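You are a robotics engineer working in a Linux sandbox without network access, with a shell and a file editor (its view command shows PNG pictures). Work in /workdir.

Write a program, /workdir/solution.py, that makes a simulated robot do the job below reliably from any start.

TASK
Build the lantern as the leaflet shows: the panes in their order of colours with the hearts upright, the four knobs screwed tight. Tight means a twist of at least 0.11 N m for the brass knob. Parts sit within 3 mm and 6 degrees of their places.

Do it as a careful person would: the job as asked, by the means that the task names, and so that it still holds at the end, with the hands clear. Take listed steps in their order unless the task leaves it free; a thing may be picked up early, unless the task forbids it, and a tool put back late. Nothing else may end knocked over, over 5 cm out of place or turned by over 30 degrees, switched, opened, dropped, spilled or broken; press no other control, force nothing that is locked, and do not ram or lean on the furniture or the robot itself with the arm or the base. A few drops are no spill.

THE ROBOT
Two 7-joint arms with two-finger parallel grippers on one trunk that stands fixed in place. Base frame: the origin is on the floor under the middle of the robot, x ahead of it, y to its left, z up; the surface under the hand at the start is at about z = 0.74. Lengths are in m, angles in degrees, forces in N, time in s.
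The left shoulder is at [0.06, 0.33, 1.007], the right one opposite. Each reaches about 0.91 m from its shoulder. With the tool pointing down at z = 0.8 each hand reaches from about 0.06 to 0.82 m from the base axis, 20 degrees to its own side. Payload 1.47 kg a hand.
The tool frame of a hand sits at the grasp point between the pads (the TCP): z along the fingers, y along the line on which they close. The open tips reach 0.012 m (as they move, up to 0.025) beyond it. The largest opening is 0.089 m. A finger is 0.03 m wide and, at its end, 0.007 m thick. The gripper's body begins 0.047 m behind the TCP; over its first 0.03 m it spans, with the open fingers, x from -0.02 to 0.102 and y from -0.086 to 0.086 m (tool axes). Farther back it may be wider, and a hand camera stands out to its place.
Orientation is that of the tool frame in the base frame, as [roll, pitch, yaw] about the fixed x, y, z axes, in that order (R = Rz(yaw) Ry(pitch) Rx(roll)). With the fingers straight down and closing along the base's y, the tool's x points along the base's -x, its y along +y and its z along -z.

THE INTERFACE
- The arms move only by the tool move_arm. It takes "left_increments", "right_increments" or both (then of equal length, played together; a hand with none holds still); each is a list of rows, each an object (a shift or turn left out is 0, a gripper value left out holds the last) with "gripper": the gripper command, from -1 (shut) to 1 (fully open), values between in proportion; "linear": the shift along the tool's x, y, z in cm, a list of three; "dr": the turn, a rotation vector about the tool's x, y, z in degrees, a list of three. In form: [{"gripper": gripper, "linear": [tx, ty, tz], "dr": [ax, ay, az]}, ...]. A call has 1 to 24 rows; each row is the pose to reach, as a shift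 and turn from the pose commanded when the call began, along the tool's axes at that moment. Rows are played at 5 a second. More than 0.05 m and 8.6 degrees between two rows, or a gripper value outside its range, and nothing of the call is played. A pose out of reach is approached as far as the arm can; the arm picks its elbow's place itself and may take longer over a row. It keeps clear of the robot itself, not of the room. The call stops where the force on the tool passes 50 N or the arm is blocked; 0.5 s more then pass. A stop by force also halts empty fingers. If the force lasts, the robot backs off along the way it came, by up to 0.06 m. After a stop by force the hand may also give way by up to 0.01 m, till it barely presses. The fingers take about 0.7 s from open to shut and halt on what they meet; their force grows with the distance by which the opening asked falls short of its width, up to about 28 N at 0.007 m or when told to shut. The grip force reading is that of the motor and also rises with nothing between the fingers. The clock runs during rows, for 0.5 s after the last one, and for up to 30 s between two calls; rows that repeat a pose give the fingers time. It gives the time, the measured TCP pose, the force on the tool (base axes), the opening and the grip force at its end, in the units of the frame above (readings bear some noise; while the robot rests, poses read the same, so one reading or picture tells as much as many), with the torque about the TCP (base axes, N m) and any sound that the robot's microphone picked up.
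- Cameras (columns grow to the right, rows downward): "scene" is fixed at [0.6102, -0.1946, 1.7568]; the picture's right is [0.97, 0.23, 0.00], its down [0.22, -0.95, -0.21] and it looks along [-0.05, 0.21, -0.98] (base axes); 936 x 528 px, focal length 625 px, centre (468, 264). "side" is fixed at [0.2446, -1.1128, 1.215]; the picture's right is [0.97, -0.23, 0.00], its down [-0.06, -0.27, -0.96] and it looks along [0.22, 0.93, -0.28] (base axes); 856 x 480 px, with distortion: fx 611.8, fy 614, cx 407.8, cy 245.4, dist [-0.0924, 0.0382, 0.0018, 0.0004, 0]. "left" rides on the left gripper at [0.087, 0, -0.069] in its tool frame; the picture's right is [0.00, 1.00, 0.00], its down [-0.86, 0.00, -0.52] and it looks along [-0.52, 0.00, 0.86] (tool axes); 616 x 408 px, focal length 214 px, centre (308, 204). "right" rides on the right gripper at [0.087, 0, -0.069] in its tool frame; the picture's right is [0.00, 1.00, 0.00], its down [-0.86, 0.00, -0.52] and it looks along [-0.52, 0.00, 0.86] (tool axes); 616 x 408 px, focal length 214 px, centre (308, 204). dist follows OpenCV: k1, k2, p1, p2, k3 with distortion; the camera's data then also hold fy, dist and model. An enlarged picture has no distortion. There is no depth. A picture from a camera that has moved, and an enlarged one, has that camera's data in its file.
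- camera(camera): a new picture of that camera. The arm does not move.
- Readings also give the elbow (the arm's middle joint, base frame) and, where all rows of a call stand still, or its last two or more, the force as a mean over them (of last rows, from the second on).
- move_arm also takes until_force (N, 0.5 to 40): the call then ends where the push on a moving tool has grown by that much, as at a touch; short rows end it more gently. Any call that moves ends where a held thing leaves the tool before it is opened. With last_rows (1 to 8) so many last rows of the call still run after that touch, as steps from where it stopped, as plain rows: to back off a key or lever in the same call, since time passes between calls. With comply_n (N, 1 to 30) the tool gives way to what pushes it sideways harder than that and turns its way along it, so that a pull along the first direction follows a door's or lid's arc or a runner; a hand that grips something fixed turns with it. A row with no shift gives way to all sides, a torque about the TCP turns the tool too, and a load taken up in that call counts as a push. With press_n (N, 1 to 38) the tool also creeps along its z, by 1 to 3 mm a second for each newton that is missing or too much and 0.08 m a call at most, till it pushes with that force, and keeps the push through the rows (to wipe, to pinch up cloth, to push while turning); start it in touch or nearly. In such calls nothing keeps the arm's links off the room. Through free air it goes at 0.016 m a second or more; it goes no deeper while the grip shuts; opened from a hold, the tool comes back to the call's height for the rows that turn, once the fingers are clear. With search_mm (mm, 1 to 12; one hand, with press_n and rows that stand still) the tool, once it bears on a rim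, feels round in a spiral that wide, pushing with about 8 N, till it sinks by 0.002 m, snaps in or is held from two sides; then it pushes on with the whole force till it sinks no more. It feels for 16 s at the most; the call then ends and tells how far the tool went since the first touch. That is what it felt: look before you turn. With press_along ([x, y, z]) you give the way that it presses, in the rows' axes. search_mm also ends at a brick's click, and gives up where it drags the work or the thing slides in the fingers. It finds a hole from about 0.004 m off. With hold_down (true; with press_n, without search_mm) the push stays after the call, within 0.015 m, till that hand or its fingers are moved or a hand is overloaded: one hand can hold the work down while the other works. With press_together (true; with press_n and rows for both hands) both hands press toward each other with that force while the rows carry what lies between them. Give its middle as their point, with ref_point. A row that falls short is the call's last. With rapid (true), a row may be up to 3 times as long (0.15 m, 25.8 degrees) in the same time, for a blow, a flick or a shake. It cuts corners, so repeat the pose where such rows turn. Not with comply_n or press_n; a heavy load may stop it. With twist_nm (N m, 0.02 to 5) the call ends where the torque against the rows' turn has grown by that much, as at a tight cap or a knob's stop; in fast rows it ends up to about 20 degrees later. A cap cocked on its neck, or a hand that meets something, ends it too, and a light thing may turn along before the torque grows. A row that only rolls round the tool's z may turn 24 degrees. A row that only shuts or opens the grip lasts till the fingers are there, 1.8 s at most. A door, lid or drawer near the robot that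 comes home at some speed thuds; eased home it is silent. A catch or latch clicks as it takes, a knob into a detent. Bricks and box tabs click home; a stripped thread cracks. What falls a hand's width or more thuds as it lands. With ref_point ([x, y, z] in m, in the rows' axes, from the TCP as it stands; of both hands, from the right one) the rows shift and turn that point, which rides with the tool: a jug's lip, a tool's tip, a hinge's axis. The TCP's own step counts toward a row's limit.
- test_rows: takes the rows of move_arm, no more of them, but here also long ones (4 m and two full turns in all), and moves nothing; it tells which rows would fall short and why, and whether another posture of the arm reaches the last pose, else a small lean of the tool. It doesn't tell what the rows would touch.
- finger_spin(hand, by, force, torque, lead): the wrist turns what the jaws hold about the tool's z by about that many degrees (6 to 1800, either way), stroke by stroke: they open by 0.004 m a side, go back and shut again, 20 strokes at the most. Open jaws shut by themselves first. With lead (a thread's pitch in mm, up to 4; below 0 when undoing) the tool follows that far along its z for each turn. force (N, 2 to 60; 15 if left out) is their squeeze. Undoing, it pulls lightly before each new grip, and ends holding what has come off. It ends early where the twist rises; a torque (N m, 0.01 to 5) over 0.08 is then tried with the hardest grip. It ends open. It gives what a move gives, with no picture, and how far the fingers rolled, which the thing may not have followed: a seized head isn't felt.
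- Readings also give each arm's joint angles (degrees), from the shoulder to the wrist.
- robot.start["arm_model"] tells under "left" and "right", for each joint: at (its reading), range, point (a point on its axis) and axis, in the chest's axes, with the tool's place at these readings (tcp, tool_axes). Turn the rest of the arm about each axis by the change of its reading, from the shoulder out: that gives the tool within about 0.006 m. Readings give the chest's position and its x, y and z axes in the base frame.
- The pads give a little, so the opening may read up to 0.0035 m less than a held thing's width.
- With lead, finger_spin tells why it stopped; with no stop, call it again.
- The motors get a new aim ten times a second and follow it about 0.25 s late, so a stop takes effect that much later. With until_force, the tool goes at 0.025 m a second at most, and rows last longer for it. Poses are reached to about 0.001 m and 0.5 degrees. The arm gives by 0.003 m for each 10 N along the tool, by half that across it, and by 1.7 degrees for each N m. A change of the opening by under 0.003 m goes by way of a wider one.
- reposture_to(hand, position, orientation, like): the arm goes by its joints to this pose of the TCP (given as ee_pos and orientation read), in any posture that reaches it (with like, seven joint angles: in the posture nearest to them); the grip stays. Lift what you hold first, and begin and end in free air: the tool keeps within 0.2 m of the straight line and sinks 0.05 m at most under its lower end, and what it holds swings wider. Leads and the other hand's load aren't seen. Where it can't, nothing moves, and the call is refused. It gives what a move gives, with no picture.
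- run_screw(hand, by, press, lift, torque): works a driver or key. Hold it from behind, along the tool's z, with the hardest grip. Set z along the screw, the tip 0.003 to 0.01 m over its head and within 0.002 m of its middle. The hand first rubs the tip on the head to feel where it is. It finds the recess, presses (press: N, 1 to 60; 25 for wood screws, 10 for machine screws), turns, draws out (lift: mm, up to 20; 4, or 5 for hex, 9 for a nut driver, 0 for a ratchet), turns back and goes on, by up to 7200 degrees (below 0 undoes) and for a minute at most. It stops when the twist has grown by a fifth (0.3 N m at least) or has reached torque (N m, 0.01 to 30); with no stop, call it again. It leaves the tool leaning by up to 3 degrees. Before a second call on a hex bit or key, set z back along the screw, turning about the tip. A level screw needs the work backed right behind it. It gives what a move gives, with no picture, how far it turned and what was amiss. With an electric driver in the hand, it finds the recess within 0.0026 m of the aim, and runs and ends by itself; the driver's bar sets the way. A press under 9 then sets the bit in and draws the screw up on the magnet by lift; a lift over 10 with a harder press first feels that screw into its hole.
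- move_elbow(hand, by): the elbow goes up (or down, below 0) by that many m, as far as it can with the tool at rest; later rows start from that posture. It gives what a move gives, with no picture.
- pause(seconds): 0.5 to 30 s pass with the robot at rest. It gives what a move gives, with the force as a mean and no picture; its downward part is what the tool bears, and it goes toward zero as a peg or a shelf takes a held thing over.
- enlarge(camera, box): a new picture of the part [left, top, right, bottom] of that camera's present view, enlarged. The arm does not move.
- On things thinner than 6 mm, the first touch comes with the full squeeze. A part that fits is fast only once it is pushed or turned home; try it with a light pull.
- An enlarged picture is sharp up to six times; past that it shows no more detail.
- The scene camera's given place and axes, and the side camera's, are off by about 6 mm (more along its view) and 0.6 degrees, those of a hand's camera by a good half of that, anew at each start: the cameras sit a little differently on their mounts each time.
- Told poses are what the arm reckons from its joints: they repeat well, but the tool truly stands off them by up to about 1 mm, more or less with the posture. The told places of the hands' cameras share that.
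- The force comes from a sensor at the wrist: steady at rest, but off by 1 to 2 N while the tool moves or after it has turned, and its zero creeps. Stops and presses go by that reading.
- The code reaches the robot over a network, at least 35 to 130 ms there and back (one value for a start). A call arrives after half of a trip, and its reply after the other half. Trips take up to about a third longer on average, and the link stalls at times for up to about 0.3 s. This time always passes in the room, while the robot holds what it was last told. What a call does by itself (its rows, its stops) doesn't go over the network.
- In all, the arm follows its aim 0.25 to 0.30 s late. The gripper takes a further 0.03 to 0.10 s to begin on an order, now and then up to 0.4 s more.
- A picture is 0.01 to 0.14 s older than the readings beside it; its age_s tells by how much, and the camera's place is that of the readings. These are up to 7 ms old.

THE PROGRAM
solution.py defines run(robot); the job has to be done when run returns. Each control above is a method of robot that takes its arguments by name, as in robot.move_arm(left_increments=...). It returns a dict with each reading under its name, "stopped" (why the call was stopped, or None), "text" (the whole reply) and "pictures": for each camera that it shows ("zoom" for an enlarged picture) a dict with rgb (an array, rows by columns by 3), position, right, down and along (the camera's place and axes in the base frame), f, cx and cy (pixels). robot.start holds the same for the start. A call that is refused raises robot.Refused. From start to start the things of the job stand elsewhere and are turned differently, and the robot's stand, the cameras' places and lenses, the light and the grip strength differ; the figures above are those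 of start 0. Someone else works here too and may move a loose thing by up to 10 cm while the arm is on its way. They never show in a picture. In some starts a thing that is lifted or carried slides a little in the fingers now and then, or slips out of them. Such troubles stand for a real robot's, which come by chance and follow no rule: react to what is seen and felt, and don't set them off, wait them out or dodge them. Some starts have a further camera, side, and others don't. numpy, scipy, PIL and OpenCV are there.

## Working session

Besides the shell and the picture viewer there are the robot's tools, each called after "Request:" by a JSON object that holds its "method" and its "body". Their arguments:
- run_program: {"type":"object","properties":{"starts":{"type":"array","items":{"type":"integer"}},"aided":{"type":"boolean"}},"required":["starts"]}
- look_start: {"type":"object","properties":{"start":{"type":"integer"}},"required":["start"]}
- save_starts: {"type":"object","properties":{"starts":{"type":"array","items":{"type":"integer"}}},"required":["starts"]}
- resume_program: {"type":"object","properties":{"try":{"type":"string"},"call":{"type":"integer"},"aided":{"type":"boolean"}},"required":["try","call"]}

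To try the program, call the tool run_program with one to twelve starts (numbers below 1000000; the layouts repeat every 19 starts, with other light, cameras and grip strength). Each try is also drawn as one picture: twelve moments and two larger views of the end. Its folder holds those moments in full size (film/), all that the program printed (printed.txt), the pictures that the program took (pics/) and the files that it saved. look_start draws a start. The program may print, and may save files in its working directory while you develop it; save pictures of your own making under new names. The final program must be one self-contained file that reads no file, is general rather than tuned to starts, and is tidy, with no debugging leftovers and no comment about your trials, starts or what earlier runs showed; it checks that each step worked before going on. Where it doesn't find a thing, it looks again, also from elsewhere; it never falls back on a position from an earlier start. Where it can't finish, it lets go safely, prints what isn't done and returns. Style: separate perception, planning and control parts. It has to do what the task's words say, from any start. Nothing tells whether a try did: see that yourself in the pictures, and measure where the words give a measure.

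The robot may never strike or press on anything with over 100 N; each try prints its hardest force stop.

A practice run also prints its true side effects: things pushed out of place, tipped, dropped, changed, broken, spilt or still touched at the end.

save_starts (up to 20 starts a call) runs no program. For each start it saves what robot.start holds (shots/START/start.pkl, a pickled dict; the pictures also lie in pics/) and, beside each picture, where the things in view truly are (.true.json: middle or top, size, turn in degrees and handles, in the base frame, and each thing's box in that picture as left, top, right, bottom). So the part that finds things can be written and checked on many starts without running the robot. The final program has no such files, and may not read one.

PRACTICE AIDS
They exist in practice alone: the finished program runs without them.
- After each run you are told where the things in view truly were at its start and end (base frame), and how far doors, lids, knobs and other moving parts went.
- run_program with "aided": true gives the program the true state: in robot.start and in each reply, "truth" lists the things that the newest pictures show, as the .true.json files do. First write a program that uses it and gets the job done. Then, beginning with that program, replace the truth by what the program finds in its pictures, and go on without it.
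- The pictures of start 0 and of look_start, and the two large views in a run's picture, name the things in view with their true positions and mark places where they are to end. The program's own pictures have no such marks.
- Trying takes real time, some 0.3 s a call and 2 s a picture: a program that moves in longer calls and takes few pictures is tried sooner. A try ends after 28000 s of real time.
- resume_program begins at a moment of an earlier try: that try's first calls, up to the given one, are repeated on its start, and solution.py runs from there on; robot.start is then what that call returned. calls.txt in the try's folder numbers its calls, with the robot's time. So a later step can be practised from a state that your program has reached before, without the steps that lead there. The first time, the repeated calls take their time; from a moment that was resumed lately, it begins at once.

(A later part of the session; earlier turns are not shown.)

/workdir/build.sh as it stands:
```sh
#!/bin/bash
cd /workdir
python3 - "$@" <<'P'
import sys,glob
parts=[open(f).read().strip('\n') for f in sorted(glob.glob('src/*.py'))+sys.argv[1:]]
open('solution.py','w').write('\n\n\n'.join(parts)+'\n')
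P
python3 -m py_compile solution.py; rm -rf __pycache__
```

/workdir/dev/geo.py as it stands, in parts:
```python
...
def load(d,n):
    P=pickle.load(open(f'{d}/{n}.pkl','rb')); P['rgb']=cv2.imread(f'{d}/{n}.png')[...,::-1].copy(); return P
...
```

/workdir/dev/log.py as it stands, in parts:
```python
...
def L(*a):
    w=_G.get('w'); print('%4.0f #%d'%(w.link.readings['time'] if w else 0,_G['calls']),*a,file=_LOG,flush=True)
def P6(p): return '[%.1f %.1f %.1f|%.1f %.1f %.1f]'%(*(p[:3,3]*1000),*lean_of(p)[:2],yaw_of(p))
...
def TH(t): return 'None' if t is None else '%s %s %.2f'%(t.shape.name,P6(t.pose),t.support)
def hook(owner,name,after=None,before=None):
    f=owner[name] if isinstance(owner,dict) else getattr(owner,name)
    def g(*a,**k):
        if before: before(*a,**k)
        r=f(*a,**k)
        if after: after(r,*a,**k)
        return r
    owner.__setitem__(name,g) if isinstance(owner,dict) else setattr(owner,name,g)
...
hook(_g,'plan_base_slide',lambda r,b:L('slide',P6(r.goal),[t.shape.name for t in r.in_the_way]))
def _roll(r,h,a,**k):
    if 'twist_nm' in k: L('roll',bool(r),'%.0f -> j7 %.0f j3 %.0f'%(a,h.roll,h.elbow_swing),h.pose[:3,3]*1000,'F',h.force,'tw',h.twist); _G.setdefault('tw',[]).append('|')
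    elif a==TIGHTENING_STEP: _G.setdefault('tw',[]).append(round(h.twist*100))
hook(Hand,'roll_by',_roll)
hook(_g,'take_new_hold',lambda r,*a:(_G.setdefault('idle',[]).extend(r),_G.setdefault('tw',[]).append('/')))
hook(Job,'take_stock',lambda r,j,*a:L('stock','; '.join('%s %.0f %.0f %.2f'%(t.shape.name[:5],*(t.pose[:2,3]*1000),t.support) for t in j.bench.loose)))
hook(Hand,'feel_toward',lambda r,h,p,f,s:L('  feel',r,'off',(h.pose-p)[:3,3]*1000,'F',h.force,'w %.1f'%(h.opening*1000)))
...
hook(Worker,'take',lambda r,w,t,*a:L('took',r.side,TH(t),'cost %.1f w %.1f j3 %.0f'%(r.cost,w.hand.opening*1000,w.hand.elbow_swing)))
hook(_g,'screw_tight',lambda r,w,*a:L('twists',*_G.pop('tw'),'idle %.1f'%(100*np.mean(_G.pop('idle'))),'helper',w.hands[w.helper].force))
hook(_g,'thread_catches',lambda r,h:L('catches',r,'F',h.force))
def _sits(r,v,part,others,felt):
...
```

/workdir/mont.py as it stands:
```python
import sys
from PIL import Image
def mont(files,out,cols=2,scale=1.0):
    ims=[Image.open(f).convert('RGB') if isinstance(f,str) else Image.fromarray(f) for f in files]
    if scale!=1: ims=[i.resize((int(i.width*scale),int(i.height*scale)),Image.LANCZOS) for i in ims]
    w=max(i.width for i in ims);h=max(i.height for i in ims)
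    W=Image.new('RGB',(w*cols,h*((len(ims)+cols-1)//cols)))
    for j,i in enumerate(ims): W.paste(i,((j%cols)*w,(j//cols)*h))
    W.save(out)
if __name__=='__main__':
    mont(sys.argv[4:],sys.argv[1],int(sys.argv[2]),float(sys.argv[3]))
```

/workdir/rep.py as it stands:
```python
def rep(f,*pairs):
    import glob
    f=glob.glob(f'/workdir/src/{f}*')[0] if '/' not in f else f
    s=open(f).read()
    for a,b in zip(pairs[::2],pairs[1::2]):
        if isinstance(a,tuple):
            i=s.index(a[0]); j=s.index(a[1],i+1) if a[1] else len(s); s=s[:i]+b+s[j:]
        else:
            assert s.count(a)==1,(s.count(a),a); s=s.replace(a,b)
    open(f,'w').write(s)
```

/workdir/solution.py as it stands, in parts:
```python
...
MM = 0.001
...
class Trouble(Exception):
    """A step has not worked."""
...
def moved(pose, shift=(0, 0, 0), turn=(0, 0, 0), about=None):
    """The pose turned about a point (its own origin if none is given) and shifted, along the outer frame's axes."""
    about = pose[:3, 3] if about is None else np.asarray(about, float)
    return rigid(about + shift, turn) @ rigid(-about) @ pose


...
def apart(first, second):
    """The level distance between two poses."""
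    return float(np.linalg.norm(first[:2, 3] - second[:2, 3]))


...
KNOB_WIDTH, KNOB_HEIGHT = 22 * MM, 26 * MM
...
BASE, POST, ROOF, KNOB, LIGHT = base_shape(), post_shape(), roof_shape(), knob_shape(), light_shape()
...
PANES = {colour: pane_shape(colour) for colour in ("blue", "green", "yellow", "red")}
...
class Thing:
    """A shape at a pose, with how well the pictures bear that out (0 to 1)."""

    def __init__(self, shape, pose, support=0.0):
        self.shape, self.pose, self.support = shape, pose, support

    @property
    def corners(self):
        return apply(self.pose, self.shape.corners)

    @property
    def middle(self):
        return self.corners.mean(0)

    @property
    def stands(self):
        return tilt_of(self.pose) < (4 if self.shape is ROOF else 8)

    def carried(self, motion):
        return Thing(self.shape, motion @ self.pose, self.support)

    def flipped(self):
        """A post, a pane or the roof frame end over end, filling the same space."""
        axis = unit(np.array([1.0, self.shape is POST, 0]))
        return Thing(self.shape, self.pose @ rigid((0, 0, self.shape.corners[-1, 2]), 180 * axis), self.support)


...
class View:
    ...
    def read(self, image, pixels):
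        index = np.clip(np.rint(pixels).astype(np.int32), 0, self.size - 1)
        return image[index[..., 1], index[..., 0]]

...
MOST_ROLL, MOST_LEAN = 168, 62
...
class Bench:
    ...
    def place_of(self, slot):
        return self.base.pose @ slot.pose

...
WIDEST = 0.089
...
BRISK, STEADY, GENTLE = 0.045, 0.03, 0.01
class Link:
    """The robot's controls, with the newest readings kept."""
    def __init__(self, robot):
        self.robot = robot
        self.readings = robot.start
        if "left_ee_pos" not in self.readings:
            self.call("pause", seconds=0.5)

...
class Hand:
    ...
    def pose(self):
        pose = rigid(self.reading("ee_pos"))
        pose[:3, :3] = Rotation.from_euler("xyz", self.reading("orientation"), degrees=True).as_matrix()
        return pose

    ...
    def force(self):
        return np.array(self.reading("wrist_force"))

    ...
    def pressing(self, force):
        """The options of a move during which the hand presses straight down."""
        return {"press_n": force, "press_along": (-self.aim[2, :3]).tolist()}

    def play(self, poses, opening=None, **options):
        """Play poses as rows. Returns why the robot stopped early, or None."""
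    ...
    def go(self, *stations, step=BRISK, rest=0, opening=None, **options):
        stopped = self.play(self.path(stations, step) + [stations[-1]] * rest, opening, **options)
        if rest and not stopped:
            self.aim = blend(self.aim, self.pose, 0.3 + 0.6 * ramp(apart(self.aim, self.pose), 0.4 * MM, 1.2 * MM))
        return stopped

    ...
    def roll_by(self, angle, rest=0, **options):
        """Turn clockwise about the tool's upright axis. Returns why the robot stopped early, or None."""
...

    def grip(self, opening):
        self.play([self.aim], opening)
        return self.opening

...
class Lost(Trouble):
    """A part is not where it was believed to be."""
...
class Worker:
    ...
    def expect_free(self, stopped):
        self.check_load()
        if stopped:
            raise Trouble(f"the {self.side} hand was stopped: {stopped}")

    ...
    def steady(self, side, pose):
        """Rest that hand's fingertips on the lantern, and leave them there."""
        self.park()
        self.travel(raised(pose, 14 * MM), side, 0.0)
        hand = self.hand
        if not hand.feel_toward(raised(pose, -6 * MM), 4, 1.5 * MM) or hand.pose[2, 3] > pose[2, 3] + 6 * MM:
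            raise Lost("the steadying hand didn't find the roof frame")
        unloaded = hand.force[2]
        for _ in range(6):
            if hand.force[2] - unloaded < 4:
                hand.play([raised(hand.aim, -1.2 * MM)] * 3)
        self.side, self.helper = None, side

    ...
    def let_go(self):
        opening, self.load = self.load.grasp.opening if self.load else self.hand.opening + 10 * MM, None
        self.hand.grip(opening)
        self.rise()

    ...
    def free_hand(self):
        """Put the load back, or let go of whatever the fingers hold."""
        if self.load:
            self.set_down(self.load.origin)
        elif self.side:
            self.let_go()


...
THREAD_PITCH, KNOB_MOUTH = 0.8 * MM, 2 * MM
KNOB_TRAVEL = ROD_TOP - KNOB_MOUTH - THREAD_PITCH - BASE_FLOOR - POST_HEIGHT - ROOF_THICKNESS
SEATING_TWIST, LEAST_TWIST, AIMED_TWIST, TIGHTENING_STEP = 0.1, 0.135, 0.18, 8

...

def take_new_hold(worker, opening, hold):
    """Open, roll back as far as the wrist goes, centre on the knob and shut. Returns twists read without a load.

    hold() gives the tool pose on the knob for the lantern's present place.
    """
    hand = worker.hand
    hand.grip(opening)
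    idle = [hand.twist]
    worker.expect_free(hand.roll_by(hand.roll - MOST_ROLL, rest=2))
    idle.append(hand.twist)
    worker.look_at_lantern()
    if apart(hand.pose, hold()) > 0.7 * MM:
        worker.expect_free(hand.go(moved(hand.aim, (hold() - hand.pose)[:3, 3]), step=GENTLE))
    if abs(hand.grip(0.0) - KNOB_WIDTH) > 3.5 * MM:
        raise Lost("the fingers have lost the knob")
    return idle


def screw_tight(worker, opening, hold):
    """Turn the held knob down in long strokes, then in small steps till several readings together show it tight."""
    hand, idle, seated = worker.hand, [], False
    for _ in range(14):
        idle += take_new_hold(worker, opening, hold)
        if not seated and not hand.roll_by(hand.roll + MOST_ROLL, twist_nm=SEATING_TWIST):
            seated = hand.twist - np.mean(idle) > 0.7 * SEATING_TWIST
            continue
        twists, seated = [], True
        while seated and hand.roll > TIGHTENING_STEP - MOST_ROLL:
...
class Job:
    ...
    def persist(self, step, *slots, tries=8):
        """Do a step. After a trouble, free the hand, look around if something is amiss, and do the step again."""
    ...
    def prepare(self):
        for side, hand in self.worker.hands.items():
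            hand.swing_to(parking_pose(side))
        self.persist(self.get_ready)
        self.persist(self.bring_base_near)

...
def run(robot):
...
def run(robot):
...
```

Request:
{"method": "run_program", "body": {"starts": [115,116,119,120], "aided": true}}

```text
start 115: the program ran to its end; ended at 716 s after 388 calls; force stops 0; side effects: none; picture: runs/018_start115/film.png
truly, at the start (base frame, m): lantern base middle [0.634, 0.072, 0.806], turned -100.0 degrees; grooved post middle [0.624, 0.282, 0.802], turned -93.0 degrees; grooved post middle [0.62, 0.222, 0.802], turned -3.0 degrees; grooved post middle [0.684, 0.278, 0.802], turned -93.0 degrees; grooved post middle [0.68, 0.218, 0.802], turned 177.0 degrees; red pane middle [0.647, -0.135, 0.799], turned -89.0 degrees; yellow pane middle [0.557, -0.136, 0.799], turned -89.0 degrees; blue pane middle [0.692, -0.134, 0.799], turned -89.0 degrees; green pane middle [0.602, -0.135, 0.799], turned -89.0 degrees; battery tea light middle [0.518, 0.112, 0.759], turned -8.0 degrees; roof frame middle [0.647, 0.41, 0.764], turned -99.0 degrees; brass knob middle [0.578, -0.251, 0.753], turned 159.0 degrees; brass knob middle [0.63, -0.065, 0.753], turned 10.0 degrees; brass knob middle [0.691, -0.055, 0.753], turned 156.0 degrees; brass knob middle [0.691, -0.211, 0.753], turned 27.0 degrees
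truly, at the end (base frame, m): lantern base middle [0.547, 0.056, 0.806], turned -104.0 degrees; grooved post middle [0.515, 0.11, 0.808], turned -104.0 degrees; grooved post middle [0.602, 0.088, 0.808], turned 165.0 degrees; grooved post middle [0.493, 0.022, 0.808], turned -14.0 degrees; grooved post middle [0.58, 0.0, 0.808], turned 76.0 degrees; red pane middle [0.647, -0.135, 0.799], turned -89.0 degrees; yellow pane middle [0.557, -0.136, 0.799], turned -89.0 degrees; blue pane middle [0.692, -0.134, 0.799], turned -89.0 degrees; green pane middle [0.602, -0.135, 0.799], turned -89.0 degrees; battery tea light middle [0.532, 0.189, 0.759], turned 0.0 degrees; roof frame middle [0.548, 0.055, 0.862], turned -104.0 degrees; brass knob middle [0.602, 0.088, 0.879], turned 16.0 degrees; brass knob middle [0.63, -0.065, 0.753], turned 10.0 degrees; brass knob middle [0.691, -0.055, 0.753], turned 156.0 degrees; brass knob middle [0.691, -0.211, 0.753], turned 27.0 degrees
nger_force: 18.5
right_joint angles: [17.1, 15.3, 6.6, 123.5, 86.7, 41.3, 53.3]
right_elbow: [0.1799, -0.287, 1.2761]
right joints allow a turn about the tool's z of: [120.0, -220.0]
chest position: [-0.0002, -0.0, 1.0069]
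chest axes: [[1.0, 0.0, 0.0002], [0.0, 1.0, 0.0001], [-0.0002, -0.0001, 1.0]]
left ff 23.1 w 0.0216 330(r-101 h7.5)
665(r-101 h6.9) free [(-110, 0), (-74, 1), (-36, 5), (1, 6), (39, 5), (77, 4), (115, 2), (152, 2)]
1000(r-101 h8.3) loose [(110, 5), (72, 4), (34, 5), (-3, 3), (-40, 2), (-78, -1), (-115, -3), (-152, -5)]
1319(r-102 h8.5) 1635(r-101 h8.1) 1950(r-102 h8.9) 2130(r-102 h7.9)
steps:
-3 2142(r-102 h7.9) ; 0 2154(r-102 h7.9) ; 1 2165(r-102 h7.7) ; 4 2178(r-102 h7.7) ; 2 2190(r-102 h7.8) ; 11 2202(r-102 h7.5) ; 7 2213(r-102 h7.7) ; 10 2225(r-102 h7.5) ; 14 2237(r-102 h7.7) ; 19 2249(r-102 h7.7) ; 18 2261(r-102 h7.6) ; 15 2264(r-102 h7.8) ; 
back 2134(r-102 h7.9)
slow stops:
0.08 True 47 -3 2183(r-103 h7.4) ; 0.11 True 32 -10 2217(r-103 h7.3) ; 0.14 True 18 -6 2235(r-103 h7.6) ; 0.17 True 27 -1 2258(r-103 h7.4) ; 0.2 True 1 -5 2260(r-103 h7.2) ; 0.23 True 6 -8 2265(r-103 h7.6) ; 
back 2130(r-104 h7.8)
spins:
0.11 2246(r-104 h7.9) rolled: 80.0 | strokes: 3 | stopped: the twist at the wrist rose to the torque asked for
0.14 2249(r-104 h7.9) rolled: 1.0 | strokes: 2 | stopped: the twist at the wrist rose to the torque asked for
0.17 2253(r-104 h8.1) rolled: 1.0 | strokes: 2 | stopped: the twist at the wrist rose to the torque asked for
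0.2 2261(r-104 h7.7) rolled: 1.0 | strokes: 2 | stopped: the twist at the wrist rose to the torque asked for
0.25 2272(r-104 h7.8) rolled: 120.0 | strokes: 2

back 2129(r-104 h7.5)
fast:
0.16 True 78 2211(r-104 h7.7) ; 0.22 True 44 2256(r-104 h7.8) ; 0.22 True 22 2259(r-104 h7.9) ;

start 116: the program ran to its end; ended at 695 s after 355 calls; force stops 0; side effects: none; picture: runs/018_start116/film.png
truly, at the start (base frame, m): lantern base middle [0.567, 0.076, 0.806], turned 112.0 degrees; grooved post middle [0.575, 0.275, 0.802], turned -87.0 degrees; grooved post middle [0.578, 0.215, 0.802], turned 3.0 degrees; grooved post middle [0.635, 0.278, 0.802], turned -87.0 degrees; grooved post middle [0.638, 0.218, 0.802], turned -177.0 degrees; red pane middle [0.568, -0.11, 0.799], turned -90.0 degrees; yellow pane middle [0.478, -0.11, 0.799], turned -90.0 degrees; blue pane middle [0.613, -0.11, 0.799], turned -90.0 degrees; green pane middle [0.523, -0.11, 0.799], turned -90.0 degrees; battery tea light middle [0.48, 0.202, 0.759], turned 124.0 degrees; roof frame middle [0.655, 0.393, 0.764], turned -84.0 degrees; brass knob middle [0.644, -0.034, 0.753], turned -145.0 degrees; brass knob middle [0.505, -0.213, 0.753], turned 28.0 degrees; brass knob middle [0.618, -0.177, 0.753], turned -87.0 degrees; brass knob middle [0.563, -0.226, 0.753], turned 98.0 degrees; post stand middle [0.607, 0.246, 0.757], turned -87.0 degrees
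truly, at the end (base frame, m): lantern base middle [0.548, 0.053, 0.806], turned 110.0 degrees; grooved post middle [0.522, -0.004, 0.808], turned 20.0 degrees; grooved post middle [0.491, 0.08, 0.808], turned -70.0 degrees; grooved post middle [0.575, 0.111, 0.808], turned -160.0 degrees; grooved post middle [0.607, 0.027, 0.808], turned 110.0 degrees; red pane middle [0.568, -0.11, 0.799], turned -90.0 degrees; yellow pane middle [0.478, -0.11, 0.799], turned -90.0 degrees; blue pane middle [0.613, -0.11, 0.799], turned -90.0 degrees; green pane middle [0.523, -0.11, 0.799], turned -90.0 degrees; battery tea light middle [0.48, 0.202, 0.759], turned 124.0 degrees; roof frame middle [0.548, 0.054, 0.862], turned -160.0 degrees; brass knob middle [0.644, -0.034, 0.753], turned -145.0 degrees; brass knob middle [0.606, 0.027, 0.879], turned 169.0 degrees; brass knob middle [0.618, -0.177, 0.753], turned -87.0 degrees; brass knob middle [0.563, -0.226, 0.753], turned 98.0 degrees
t_finger_force: 0.1
right_joint angles: [-34.3, -33.0, 0.8, 131.6, 0.5, 81.3, 116.3]
right_elbow: [-0.0351, -0.264, 1.281]
left joints allow a turn about the tool's z of: [220.0, -120.0]
chest position: [-0.0001, -0.0001, 1.0071]
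chest axes: [[1.0, 0.0, 0.0001], [0.0, 1.0, 0.0], [-0.0001, 0.0, 1.0]]
right ff 28.0 w 0.0218 330(r-159 h8.1)
666(r-159 h7.8) free [(-110, -5), (-73, -8), (-35, -7), (2, -7), (40, -7), (77, -5), (115, -3), (153, -1)]
1000(r-159 h8.0) loose [(112, -5), (74, -8), (37, -8), (-1, -8), (-38, -9), (-76, -9), (-114, -6), (-152, -5)]
1320(r-159 h8.2) 1637(r-159 h7.9) 1954(r-158 h7.8) 2130(r-158 h8.0)
steps:
-3 2142(r-158 h7.5) ; 1 2154(r-158 h7.8) ; -1 2166(r-158 h7.9) ; 0 2178(r-158 h7.6) ; 0 2190(r-158 h7.6) ; 2 2201(r-158 h7.5) ; 7 2213(r-158 h7.3) ; 5 2224(r-158 h7.5) ; 7 2234(r-158 h7.5) ; 10 2244(r-159 h7.6) ; 14 2254(r-159 h7.7) ; 1 2254(r-159 h7.6) ; 
back 2136(r-158 h8.8)
slow stops:
0.08 True 64 -8 2204(r-158 h8.3) ; 0.11 True 4 -8 2208(r-158 h8.3) ; 0.14 True 20 -7 2229(r-158 h8.0) ; 0.17 True 8 -5 2236(r-158 h8.0) ; 0.2 True 8 -6 2243(r-158 h8.1) ; 0.23 False 68 16 2253(r-159 h7.3) ; 
back 2141(r-159 h7.1)
spins:
0.11 2200(r-159 h7.1) rolled: 47.0 | strokes: 2 | stopped: the twist at the wrist rose to the torque asked for
0.14 2225(r-159 h6.8) rolled: 17.0 | strokes: 2 | stopped: the twist at the wrist rose to the torque asked for
0.17 2239(r-159 h7.9) rolled: 1.0 | strokes: 2 | stopped: the twist at the wrist rose to the torque asked for
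0.2 2250(r-159 h8.0) rolled: 1.0 | strokes: 2 | stopped: the twist at the wrist rose to the torque asked for
0.25 2260(r-160 h7.2) rolled: 120.0 | strokes: 3

back 2144(r-159 h8.7)
fast:
0.16 True 105 2252(r-159 h7.5) ; 0.22 True 8 2248(r-159 h7.3) ; 0.22 False 187 2264(r-160 h7.5) ;

start 119: the program ran to its end; ended at 794 s after 427 calls; force stops 0; side effects: none; picture: runs/018_start119/film.png
truly, at the start (base frame, m): lantern base middle [0.659, -0.027, 0.806], turned -89.0 degrees; grooved post middle [0.592, 0.139, 0.802], turned -55.0 degrees; grooved post middle [0.626, 0.09, 0.802], turned 35.0 degrees; grooved post middle [0.641, 0.173, 0.802], turned -55.0 degrees; grooved post middle [0.675, 0.124, 0.802], turned -145.0 degrees; red pane middle [0.658, -0.173, 0.799], turned -77.0 degrees; yellow pane middle [0.571, -0.193, 0.799], turned -77.0 degrees; blue pane middle [0.702, -0.162, 0.799], turned -77.0 degrees; green pane middle [0.615, -0.183, 0.799], turned -77.0 degrees; battery tea light middle [0.521, 0.184, 0.759], turned -18.0 degrees; roof frame middle [0.677, 0.35, 0.764], turned -91.0 degrees; brass knob middle [0.52, -0.27, 0.753], turned 116.0 degrees; brass knob middle [0.515, -0.148, 0.753], turned -115.0 degrees; brass knob middle [0.721, -0.313, 0.753], turned -143.0 degrees; brass knob middle [0.539, -0.038, 0.753], turned 160.0 degrees; pane rack middle [0.636, -0.178, 0.754], turned -77.0 degrees
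truly, at the end (base frame, m): lantern base middle [0.554, -0.015, 0.806], turned -93.0 degrees; grooved post middle [0.507, -0.058, 0.808], turned -3.0 degrees; grooved post middle [0.511, 0.033, 0.808], turned -93.0 degrees; grooved post middle [0.602, 0.028, 0.808], turned 177.0 degrees; grooved post middle [0.597, -0.063, 0.808], turned 87.0 degrees; red pane middle [0.658, -0.173, 0.799], turned -77.0 degrees; yellow pane middle [0.571, -0.193, 0.799], turned -77.0 degrees; blue pane middle [0.702, -0.162, 0.799], turned -77.0 degrees; green pane middle [0.615, -0.183, 0.799], turned -77.0 degrees; battery tea light middle [0.521, 0.184, 0.759], turned -18.0 degrees; roof frame middle [0.555, -0.015, 0.862], turned -93.0 degrees; brass knob middle [0.52, -0.27, 0.753], turned 116.0 degrees; brass knob middle [0.515, -0.148, 0.753], turned -115.0 degrees; brass knob middle [0.601, 0.028, 0.879], turned 54.0 degrees; brass knob middle [0.539, 0.09, 0.753], turned 146.0 degrees
Trouble: the knob slipped out of the fingers.
ight_finger_force: 16.9
right_joint angles: [11.3, 14.3, 1.9, 124.6, 80.5, 49.0, 51.8]
right_elbow: [0.1801, -0.304, 1.2782]
right joints allow a turn about the tool's z of: [120.0, -220.0]
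chest position: [-0.0003, -0.0, 1.0072]
chest axes: [[1.0, 0.0, 0.0002], [0.0, 1.0, 0.0], [-0.0002, 0.0, 1.0]]
left ff 23.1 w 0.0218 330(r-91 h8.0)
666(r-91 h7.6) free [(-109, -1), (-72, 1), (-35, 6), (3, 9), (40, 8), (77, 7), (115, 7), (153, 2)]
1001(r-91 h8.0) loose [(110, 6), (73, 6), (35, 8), (-2, 9), (-40, 4), (-77, 1), (-114, -3), (-152, -8)]
1321(r-91 h7.9) 1636(r-91 h7.2) 1952(r-91 h7.6) 2129(r-92 h8.6)
steps:
-1 2141(r-92 h7.7) ; 2 2152(r-92 h7.7) ; 1 2164(r-92 h7.5) ; 5 2176(r-92 h7.5) ; 7 2189(r-92 h7.2) ; 6 2200(r-92 h8.2) ; 12 2212(r-92 h8.7) ; 14 2224(r-92 h8.3) ; 19 2236(r-92 h8.2) ; 20 2239(r-92 h8.4) ; 20 2250(r-92 h8.3) ; 23 2259(r-92 h8.7) ; 
back 2141(r-92 h9.2)
slow stops:
0.08 True 43 -1 2187(r-92 h8.0) ; 0.11 True 30 -6 2218(r-92 h7.7) ; 0.14 True 17 -11 2235(r-92 h7.0) ; 0.17 True 20 -13 2253(r-92 h7.5) ; 0.2 True 11 -9 2262(r-92 h7.5) ; 0.23 False 67 6 2268(r-92 h7.6) ; 
back 2139(r-92 h8.5)
spins:
0.11 2229(r-92 h8.7) rolled: 63.0 | strokes: 3 | stopped: the twist at the wrist rose to the torque asked for
0.14 2239(r-92 h8.4) rolled: 1.0 | strokes: 2 | stopped: the twist at the wrist rose to the torque asked for
0.17 2253(r-92 h8.8) rolled: 2.0 | strokes: 2 | stopped: the twist at the wrist rose to the torque asked for
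0.2 2264(r-92 h8.7) rolled: 1.0 | strokes: 2 | stopped: the twist at the wrist rose to the torque asked for
0.25 2270(r-93 h7.5) rolled: 120.0 | strokes: 2

back 2136(r-93 h8.5)
fast:
0.16 True 82 2225(r-93 h8.6) ; 0.22 True 41 2257(r-93 h8.0) ; 0.22 True 19 2255(r-93 h8.5) ;

start 120: the program ran to its end; ended at 799 s after 423 calls; force stops 0; side effects: none; picture: runs/018_start120/film.png
truly, at the start (base frame, m): lantern base middle [0.636, 0.036, 0.806], turned 47.0 degrees; grooved post middle [0.631, 0.226, 0.802], turned -92.0 degrees; grooved post middle [0.629, 0.166, 0.802], turned -2.0 degrees; grooved post middle [0.691, 0.224, 0.802], turned -92.0 degrees; grooved post middle [0.689, 0.164, 0.802], turned 178.0 degrees; red pane middle [0.6, -0.179, 0.799], turned -94.0 degrees; yellow pane middle [0.51, -0.172, 0.799], turned -94.0 degrees; blue pane middle [0.645, -0.183, 0.799], turned -94.0 degrees; green pane middle [0.555, -0.176, 0.799], turned -94.0 degrees; battery tea light middle [0.502, 0.26, 0.759], turned 174.0 degrees; roof frame middle [0.619, 0.355, 0.764], turned -100.0 degrees; brass knob middle [0.646, -0.111, 0.753], turned 144.0 degrees; brass knob middle [0.664, -0.265, 0.753], turned -24.0 degrees; brass knob middle [0.503, 0.006, 0.753], turned -100.0 degrees; brass knob middle [0.595, -0.295, 0.753], turned -132.0 degrees
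truly, at the end (base frame, m): lantern base middle [0.581, 0.006, 0.806], turned 48.0 degrees; grooved post middle [0.517, 0.003, 0.808], turned -42.0 degrees; grooved post middle [0.578, 0.07, 0.808], turned -132.0 degrees; grooved post middle [0.645, 0.01, 0.808], turned 138.0 degrees; grooved post middle [0.584, -0.057, 0.808], turned 48.0 degrees; red pane middle [0.6, -0.179, 0.799], turned -94.0 degrees; yellow pane middle [0.51, -0.172, 0.799], turned -94.0 degrees; blue pane middle [0.645, -0.183, 0.799], turned -94.0 degrees; green pane middle [0.555, -0.176, 0.799], turned -94.0 degrees; battery tea light middle [0.502, 0.26, 0.759], turned 174.0 degrees; roof frame middle [0.581, 0.006, 0.862], turned -132.0 degrees; brass knob middle [0.646, -0.111, 0.753], turned 144.0 degrees; brass knob middle [0.584, -0.057, 0.879], turned 164.0 degrees; brass knob middle [0.52, 0.109, 0.753], turned -96.0 degrees; brass knob middle [0.583, -0.101, 0.753], turned 62.0 degrees
Trouble: the back right knob doesn't sit in its place.
t_finger_force: 0.0
right_joint angles: [-33.7, -32.8, 0.4, 131.4, 0.4, 81.4, 116.4]
right_elbow: [-0.035, -0.2661, 1.2819]
left joints allow a turn about the tool's z of: [300.0, -120.0]
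chest position: [-0.0002, -0.0001, 1.007]
chest axes: [[1.0, 0.0, 0.0002], [0.0, 1.0, 0.0], [-0.0002, 0.0, 1.0]]
right ff 27.9 w 0.0218 330(r-133 h7.4)
665(r-133 h7.4) free [(-111, 0), (-74, 1), (-36, -1), (1, -2), (39, -1), (76, 0), (115, 0), (152, 1)]
1000(r-133 h8.7) loose [(110, -1), (72, 0), (35, 2), (-4, 1), (-40, -2), (-78, -2), (-115, 2), (-152, -1)]
1319(r-133 h8.6) 1635(r-133 h8.6) 1951(r-133 h8.0) 2130(r-133 h7.7)
steps:
-2 2141(r-133 h8.3) ; -1 2154(r-133 h8.2) ; 0 2165(r-133 h8.2) ; -1 2177(r-133 h8.3) ; 5 2189(r-133 h8.2) ; 6 2201(r-133 h8.1) ; 5 2213(r-133 h8.0) ; 9 2225(r-133 h8.0) ; 10 2237(r-133 h8.0) ; 15 2249(r-133 h8.1) ; 15 2261(r-133 h8.2) ; 20 2273(r-133 h8.1) ; 
back 2129(r-133 h8.1)
slow stops:
0.08 True 61 1 2194(r-133 h8.3) ; 0.11 True 20 -8 2215(r-133 h8.6) ; 0.14 True 9 -8 2225(r-133 h8.4) ; 0.17 True 15 -10 2241(r-133 h8.5) ; 0.2 True 16 -8 2257(r-133 h8.2) ; 0.23 True 18 -13 2266(r-133 h8.4) ; 
back 2130(r-133 h8.6)
spins:
0.11 2237(r-133 h8.6) rolled: 80.0 | strokes: 3 | stopped: the twist at the wrist rose to the torque asked for
0.14 2245(r-133 h8.5) rolled: 1.0 | strokes: 2 | stopped: the twist at the wrist rose to the torque asked for
0.17 2253(r-133 h8.2) rolled: 1.0 | strokes: 2 | stopped: the twist at the wrist rose to the torque asked for
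0.2 2262(r-133 h8.2) rolled: 1.0 | strokes: 2 | stopped: the twist at the wrist rose to the torque asked for
0.25 2278(r-133 h8.5) rolled: 1.0 | strokes: 2 | stopped: the twist at the wrist rose to the torque asked for

back 2135(r-133 h7.3)
fast:
0.16 True 118 2261(r-132 h8.3) ; 0.22 True 20 2270(r-132 h8.1) ; 0.22 True 10 2273(r-132 h8.4) ;
```

```bash
cd /workdir; sed -n '/===== install back right knob/,/=====$/p' runs/018_start120/log.txt | cut -c1-190 | head -50; sed -n '/===== install back left knob/,/=====$/p' runs/018_start119/log.txt | cut -c1-190 | head -40; grep -h -B3 catches runs/018_start11[56]/log.txt | cut -c1-150; grep -h "refind.*\(None\|post\)" runs/018*/log.txt | awk '{print $(NF-3), $(NF-4)}' | tr '\n' ' '
```

```text
 344 #161 ===== install back right knob
 354 #166 pin_down v035 v036 knob [520.0 110.0 740.0|-0.0 0.0 -116.3] 0.00 -> knob [519.6 108.8 739.8|-0.9 0.9 39.6] 0.90 tilt 1
 368 #173 refind v037 knob [594.8 -295.2 740.0|-0.1 0.2 -0.0] 0.94 [-0.1  0.7 -0. ]
 373 #176   settle [ 0.1 -0.1 -0. ]
 375 #177   feel False off [-0.   0.3  0.5] F [-0.3  0.   0.2] w 38.1
 379 #179 took right knob [594.7 -295.2 740.8|-0.5 -0.0 -0.0] 0.00 cost 0.8 w 22.1 j3 1
 388 #181 SOUND thud
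 388 #181 STOP stopped in row 15 (right hand): the held thing left the tool; the commanded pose is now the measured one
 389 #182 TROUBLE the knob slipped out of the fingers
 394 #186 lantern v039 [0.54 -0.83 0.07|0.28 0.19 0.66] 0.95 0.81 0.00 0.00 0.00 0.98 0.00
 394 #186 sits False v039 [-1.4 -0.1 -0. ] 0.00
 404 #189 lantern v040 [-0.30 0.30 -0.14|0.00 0.16 -0.10] 0.95 0.00 0.90 0.93 0.40 0.97 0.00
 404 #189 sits False v040 [0.1 0.6 0. ] 0.00
 404 #189 TROUBLE the back right knob doesn't sit in its place
 412 #203 lantern v041 [-0.04 0.08 -0.26|0.22 0.10 -0.36] 0.98 0.00 1.00 0.90 0.00 0.97
 412 #203 stock blue  644 -184 0.74; green 555 -178 0.69; yello 509 -173 0.75; knob 520 109 1.00; knob 645 -112 0.99; knob 583 -101 0.98; knob 663 -266 0.96; tea l 502 260 0.97
 412 #203 seek True v041 knob [519.7 108.7 740.0|-0.0 0.0 0.0] 1.00 knob [645.5 -111.6 740.0|-0.0 0.0 0.0] 0.99 knob [582.5 -101.4 740.0|-0.0 0.0 0.0] 0.98 knob [663.5 -265.9 740.0|-0.0 0.0 
 423 #207 refind v042 knob [663.4 -265.5 739.8|0.2 -0.1 -0.0] 0.95 [-0.   0.4 -0.2]
 430 #211   settle [ 0.2  0.2 -0.1]
 433 #212   feel False off [-0.4  0.5 -0.3] F [ 0.3  0.  -0.1] w 38.1
 437 #214 took right knob [663.3 -265.0 740.3|-0.2 0.1 -0.0] 0.00 cost 1.4 w 21.8 j3 4
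 448 #218 inhand v044 d [ 0.4  0.1 -0.9] [-0.   0.1  0. ] 0.56
 448 #218 lantern v044 [0.10 0.37 -0.48|0.06 -0.00 0.35] 0.96 0.57 0.97 1.00 0.71 0.97
 453 #220   settle [ 0.3 -0.3  0.5]
 454 #221   feel True off [-0.1 -0.4  4.3] F [ 0.3 -0.1  0.4] w 21.8
 459 #223 roll False 316 -> j7 -148 j3 0 [584.5 -53.6 898.9] F [ 3.4 -3.2  5.2] tw -0.02
 464 #227 catches True F [ 1.4 -3.1  2.6]
 467 #230 lantern v045 [1.13 -1.60 -0.23|0.01 0.17 0.01] 0.93 0.00 0.92 0.92 0.04 0.96 0.52
 467 #230 sits True v045 [-0.   0.5  1.1] 0.93
 467 #230 =====
 358 #169 ===== install back left knob
 367 #173 pin_down v035 v036 knob [540.0 90.0 740.0|-0.0 0.0 -178.8] 0.00 -> knob [539.6 90.4 739.5|-0.8 -0.5 141.5] 0.94 tilt 1
 383 #180 refind v037 knob [721.7 -311.8 739.9|0.1 -0.1 -0.0] 0.95 [-0.6  1.4 -0.1]
 387 #183   settle [ 0.1 -0.1 -0.3]
 389 #184   feel False off [ 0.1  0.  -0.3] F [0.1 0.1 0.1] w 38.1
 394 #187 STOP stopped in row 1 (right hand): the held thing left the tool; the commanded pose is now the measured one
 394 #187 TROUBLE the knob slipped out of the fingers
 402 #202 lantern v039 [-0.58 0.31 0.95|-0.01 0.47 0.23] 0.93 0.00 0.00 0.41 0.37 0.94
 402 #202 stock blue  703 -162 0.76; green 615 -183 0.79; yello 572 -193 0.78; red p 659 -172 0.76; knob 516 -148 1.00; knob 539 91 1.00; knob 724 -312 0.98; knob 521 -270 0.97; tea l 521 18
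 402 #202 seek True v039 knob [515.6 -148.4 740.0|-0.0 0.0 0.0] 1.00 knob [539.3 90.6 740.0|-0.0 0.0 0.0] 1.00 knob [724.1 -312.3 740.0|-0.0 0.0 0.0] 0.98 knob [520.8 -270.4 740.0|-0.0 0.0 0
 416 #206 refind v040 knob [723.7 -311.2 739.8|0.2 -0.2 -0.0] 0.96 [-0.4  1.1 -0.2]
 420 #209   settle [0.2 0.4 0.4]
 422 #210   feel False off [0.2 0.2 0.4] F [-0.3 -0.2 -0.2] w 38.1
 426 #212 took right knob [723.7 -311.3 740.1|-0.1 -0.2 0.0] 0.00 cost 0.6 w 21.8 j3 0
 436 #215 inhand v042 d [0.4 0.1 0.5] [-0. -0.  0.] 0.63
 436 #215 lantern v042 [-0.26 1.21 0.83|0.08 0.16 -0.43] 0.98 0.48 0.85 0.00 0.00 0.72
 439 #216   settle [ 0.4 -0.1 -0.5]
 441 #217   feel True off [-0.   0.   4.7] F [-1.   0.1 -0.7] w 21.8
 443 #219   settle [-0.   0.   0.6]
 445 #220   feel True off [0.3 0.2 5.3] F [-0.3  0.3  0.2] w 21.8
 447 #222   settle [-0.2 -0.4 -0.4]
 449 #223   feel True off [ 0.2 -0.   3.1] F [-0.3 -0.2  0. ] w 21.8
 454 #225 roll False 317 -> j7 -148 j3 6 [595.9  25.8 901. ] F [-2.2  1.3  0.1] tw 0.02
 459 #229 catches True F [-1.3  0.6 -2.6]
 462 #232 lantern v043 [1.04 3.65 -0.15|-0.16 0.13 -1.68] 0.81 0.53 0.00 0.00 0.90 0.92 0.98
 462 #232 sits True v043 [-0.4 -0.5  0.3] 1.00
 462 #232 =====
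 384 #184   settle [ 0.5  0.1 -0.8]
 385 #185   feel True off [ 0.9 -0.1  3.6] F [ 1.4 -0.3 -0.1] w 21.6
 390 #187 roll False 321 -> j7 -151 j3 7 [595.9  86.5 899.2] F [ 1.3 -0.2  1.1] tw 0.03
 395 #191 catches True F [-0.2 -0.6 -0.4]
--
 334 #154   settle [-0.2  0.4 -0.1]
 336 #155   feel True off [0.9 0.1 2.2] F [ 1.2 -0.4  0.8] w 21.8
 341 #157 roll False 329 -> j7 -147 j3 36 [605.5  30.9 899.3] F [0.  0.4 0.4] tw -0.01
 347 #161 catches True F [ 1.9 -0.8 -0.2]
0.99 -3.5] 0.97 176.8] 0.91 -93.9] [ 0.91 0.91 -87.3] 0.97 -177.8] 0.97 -87.1] 0.94 2.8] 0.94 -55.7] 0.98 -146.1] [ 0.99 0.99 33.8] 0.88 -92.2] 0.97 177.3] 0.96 -92.0] 0.89 -2.5] 
```

```bash
cd /workdir
python3 - <<'E'
from rep import rep
rep('55',
'SEATING_TWIST, LEAST_TWIST, AIMED_TWIST, TIGHTENING_STEP = 0.1, 0.135, 0.18, 8','SEATING_TWIST, TIGHTENING_TWISTS = 0.15, (0.2, 0.17, 0.14)',
('def take_new_hold',None),
'''def take_new_hold(worker, opening, hold):
    """Open, roll back as far as the wrist goes, centre on the position of the pose hold and shut on the knob."""
    hand = worker.hand
    if hand.roll < MOST_ROLL - 20:
        hand.grip(opening)
        worker.expect_free(hand.roll_by(hand.roll - MOST_ROLL, rest=2))
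    if apart(hand.pose, hold) > 0.7 * MM:
        worker.expect_free(hand.go(moved(hand.aim, (hold - hand.pose)[:3, 3]), step=GENTLE))
    if abs(hand.grip(0.0) - KNOB_WIDTH) > 3.5 * MM:
        raise Lost("the fingers have lost the knob")


def screw_tight(worker, opening, hold):
    """Turn the held knob down in long strokes, then on till it bears a twist well over the one that counts as tight.

    The lesser twists are for fingers that slip on the knob before the greatest is reached.
    """
    hand, to_go = worker.hand, 360 * KNOB_TRAVEL / THREAD_PITCH
    for _ in range(12):
        take_new_hold(worker, opening, hold)
        stroke = hand.roll + MOST_ROLL
        stopped = hand.roll_by(stroke, twist_nm=SEATING_TWIST)
        to_go -= stroke
        if (stopped or to_go < 0) and any(hand.spin_till(twist, THREAD_PITCH) for twist in TIGHTENING_TWISTS):
            return
    raise Trouble("the knob turns without getting tight")
''')
rep('40',
'''    def grip(self, opening):''','''    def spin_till(self, twist, pitch):
        """Screw what lies between the fingers a little farther in. Returns whether that twist was reached."""
        stopped = self.link.call("finger_spin", hand=self.side, by=110, force=60, torque=twist, lead=pitch / MM)["stopped"]
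        self.aim = self.pose
        return "rose to the torque" in (stopped or "")

    def grip(self, opening):''',
('    @property\n    def twist','    @property\n    def elbow_swing'),'')
rep('50',
('        unloaded = hand.force[2]','        self.side, self.helper = None, side'),
'''        self.expect_free(hand.play([hand.aim] * 8, hold_down=True, **hand.pressing(8)))
''',
'''"""Rest that hand's fingertips on the lantern, and leave them there."""''','''"""Hold the lantern down with that hand's fingertips, and leave them there."""''')
rep('dev/log.py',
('def _roll','hook(Job,\'take_stock\''),
'''def _roll(r,h,a,**k):
    if 'twist_nm' in k: L('roll',bool(r),'%.0f -> j7 %.0f j3 %.0f'%(a,h.roll,h.elbow_swing),h.pose[:3,3]*1000,'F',h.force)
hook(Hand,'roll_by',_roll)
hook(Hand,'spin_till',lambda r,h,t,p:L('spin',r,t,h.link.readings.get('rolled'),h.pose[:3,3]*1000,'j7 %.0f'%h.roll))
hook(_g,'plan_drag',lambda r,b,t:L('plan_drag',TH(t),r and (r.side,P6(r.pick),(r.place-r.pick)[:3,3]*1000)))
''',
("hook(_g,'screw_tight'","hook(_g,'thread_catches'"),"hook(_g,'screw_tight',lambda r,w,*a:L('tight, helper',w.hands[w.helper].force))\n")
E
cat > dev/stress.py <<'E'
# Practice only: the fingers are opened on purpose in mid carry, to exercise the recovery.
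def _stress_build(job):
    w=job.worker; rng=np.random.default_rng(int(abs(w.link.readings['left_ee_pos'][0])*1e4+abs(w.cameras['left'].whole['f'])*100)+_SEED)
    job.prepare()
    pick=lambda kind,n:list(rng.choice([s.name for s in job.steps if kind in s.name],n,replace=False))
    doomed=set(pick('post',1)+pick('pane',1)+pick('knob',2)+['tea light']*(rng.uniform()<.5)+['roof frame']*(rng.uniform()<.4)); D={}
    L('doomed',doomed)
    hook(Job,'put_in',None,lambda j,slot,t:slot.name in doomed and (doomed.remove(slot.name),D.update(n=int(rng.integers(1,36)))))
    call=Link.call
    def dropping(link,control,**k):
        rows=k.get(f'{w.side}_increments')
        if rows and 'n' in D and w.load:
            if D['n']<len(rows):
                n=D.pop('n'); rows=[dict(r) for r in (rows+[rows[-1]]*3)[:n+3]]; rows[n]['gripper']=2*(w.load.grasp.width+14*MM)/WIDEST-1
                r=call(link,control,**{f'{w.side}_increments':rows}); L('DROPPED',w.load.shape.name,P6(w.hand.pose))
                r['stopped']='the held thing left the tool'; return r
            D['n']-=len(rows)
        elif not w.load: D.pop('n',0)
        return call(link,control,**k)
    Link.call=dropping
    failed=set()
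    for slot in job.steps:
        if slot.name in job.bench.built or slot.shape in failed: continue
        if slot.shape in PANES.values() and sum(t.shape is POST and apart(t.pose,job.bench.place_of(slot))<.06 for t in job.bench.lantern)<2: continue
        try: job.persist(job.install,slot,tries=5)
        except Exception as e:
            L('FAILED',slot.name,traceback.format_exc() if not isinstance(e,Trouble) else ''); print('FAILED',slot.name,repr(e)); failed.add(slot.shape)
            try: w.free_hand()
            except Trouble: w.let_go()
    job.tight=set(job.bench.built)
Job.build=_stress_build
_print=print
print=lambda *a,**k:None if str(a[0]).startswith(('Trouble','Trying')) else _print(*a,**k)
_SEED=0
E
./build.sh dev/log.py dev/stress.py; grep -A6 "took" runs/017_start115/log.txt | grep "took\|inhand" | awk '{print $1,$3,$5}' | tr '\n' ';'; python3 - <<'E'
exec(open('/workdir/dev/common.py').read())
import subprocess
print(subprocess.run('python3 -m pyflakes solution.py',shell=True,capture_output=True,text=True))
E
```

```text
88 took tea;92 inhand d;141 took post;150 inhand d;194 took post;200 inhand d;234 took post;239 inhand d;292 took post;296 inhand d;338 took tea;343 inhand d;381 took blue;386 inhand d;427 took green;432 inhand d;470 took yellow;475 inhand d;515 took red;520 inhand d;573 took roof;580 inhand d;610 took knob;615 inhand d;658 took knob;672 inhand d;704 took knob;716 inhand d;748 took knob;761 inhand d;CompletedProcess(args='python3 -m pyflakes solution.py', returncode=1, stdout='', stderr='
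python3.13: No module named pyflakes\n')
```

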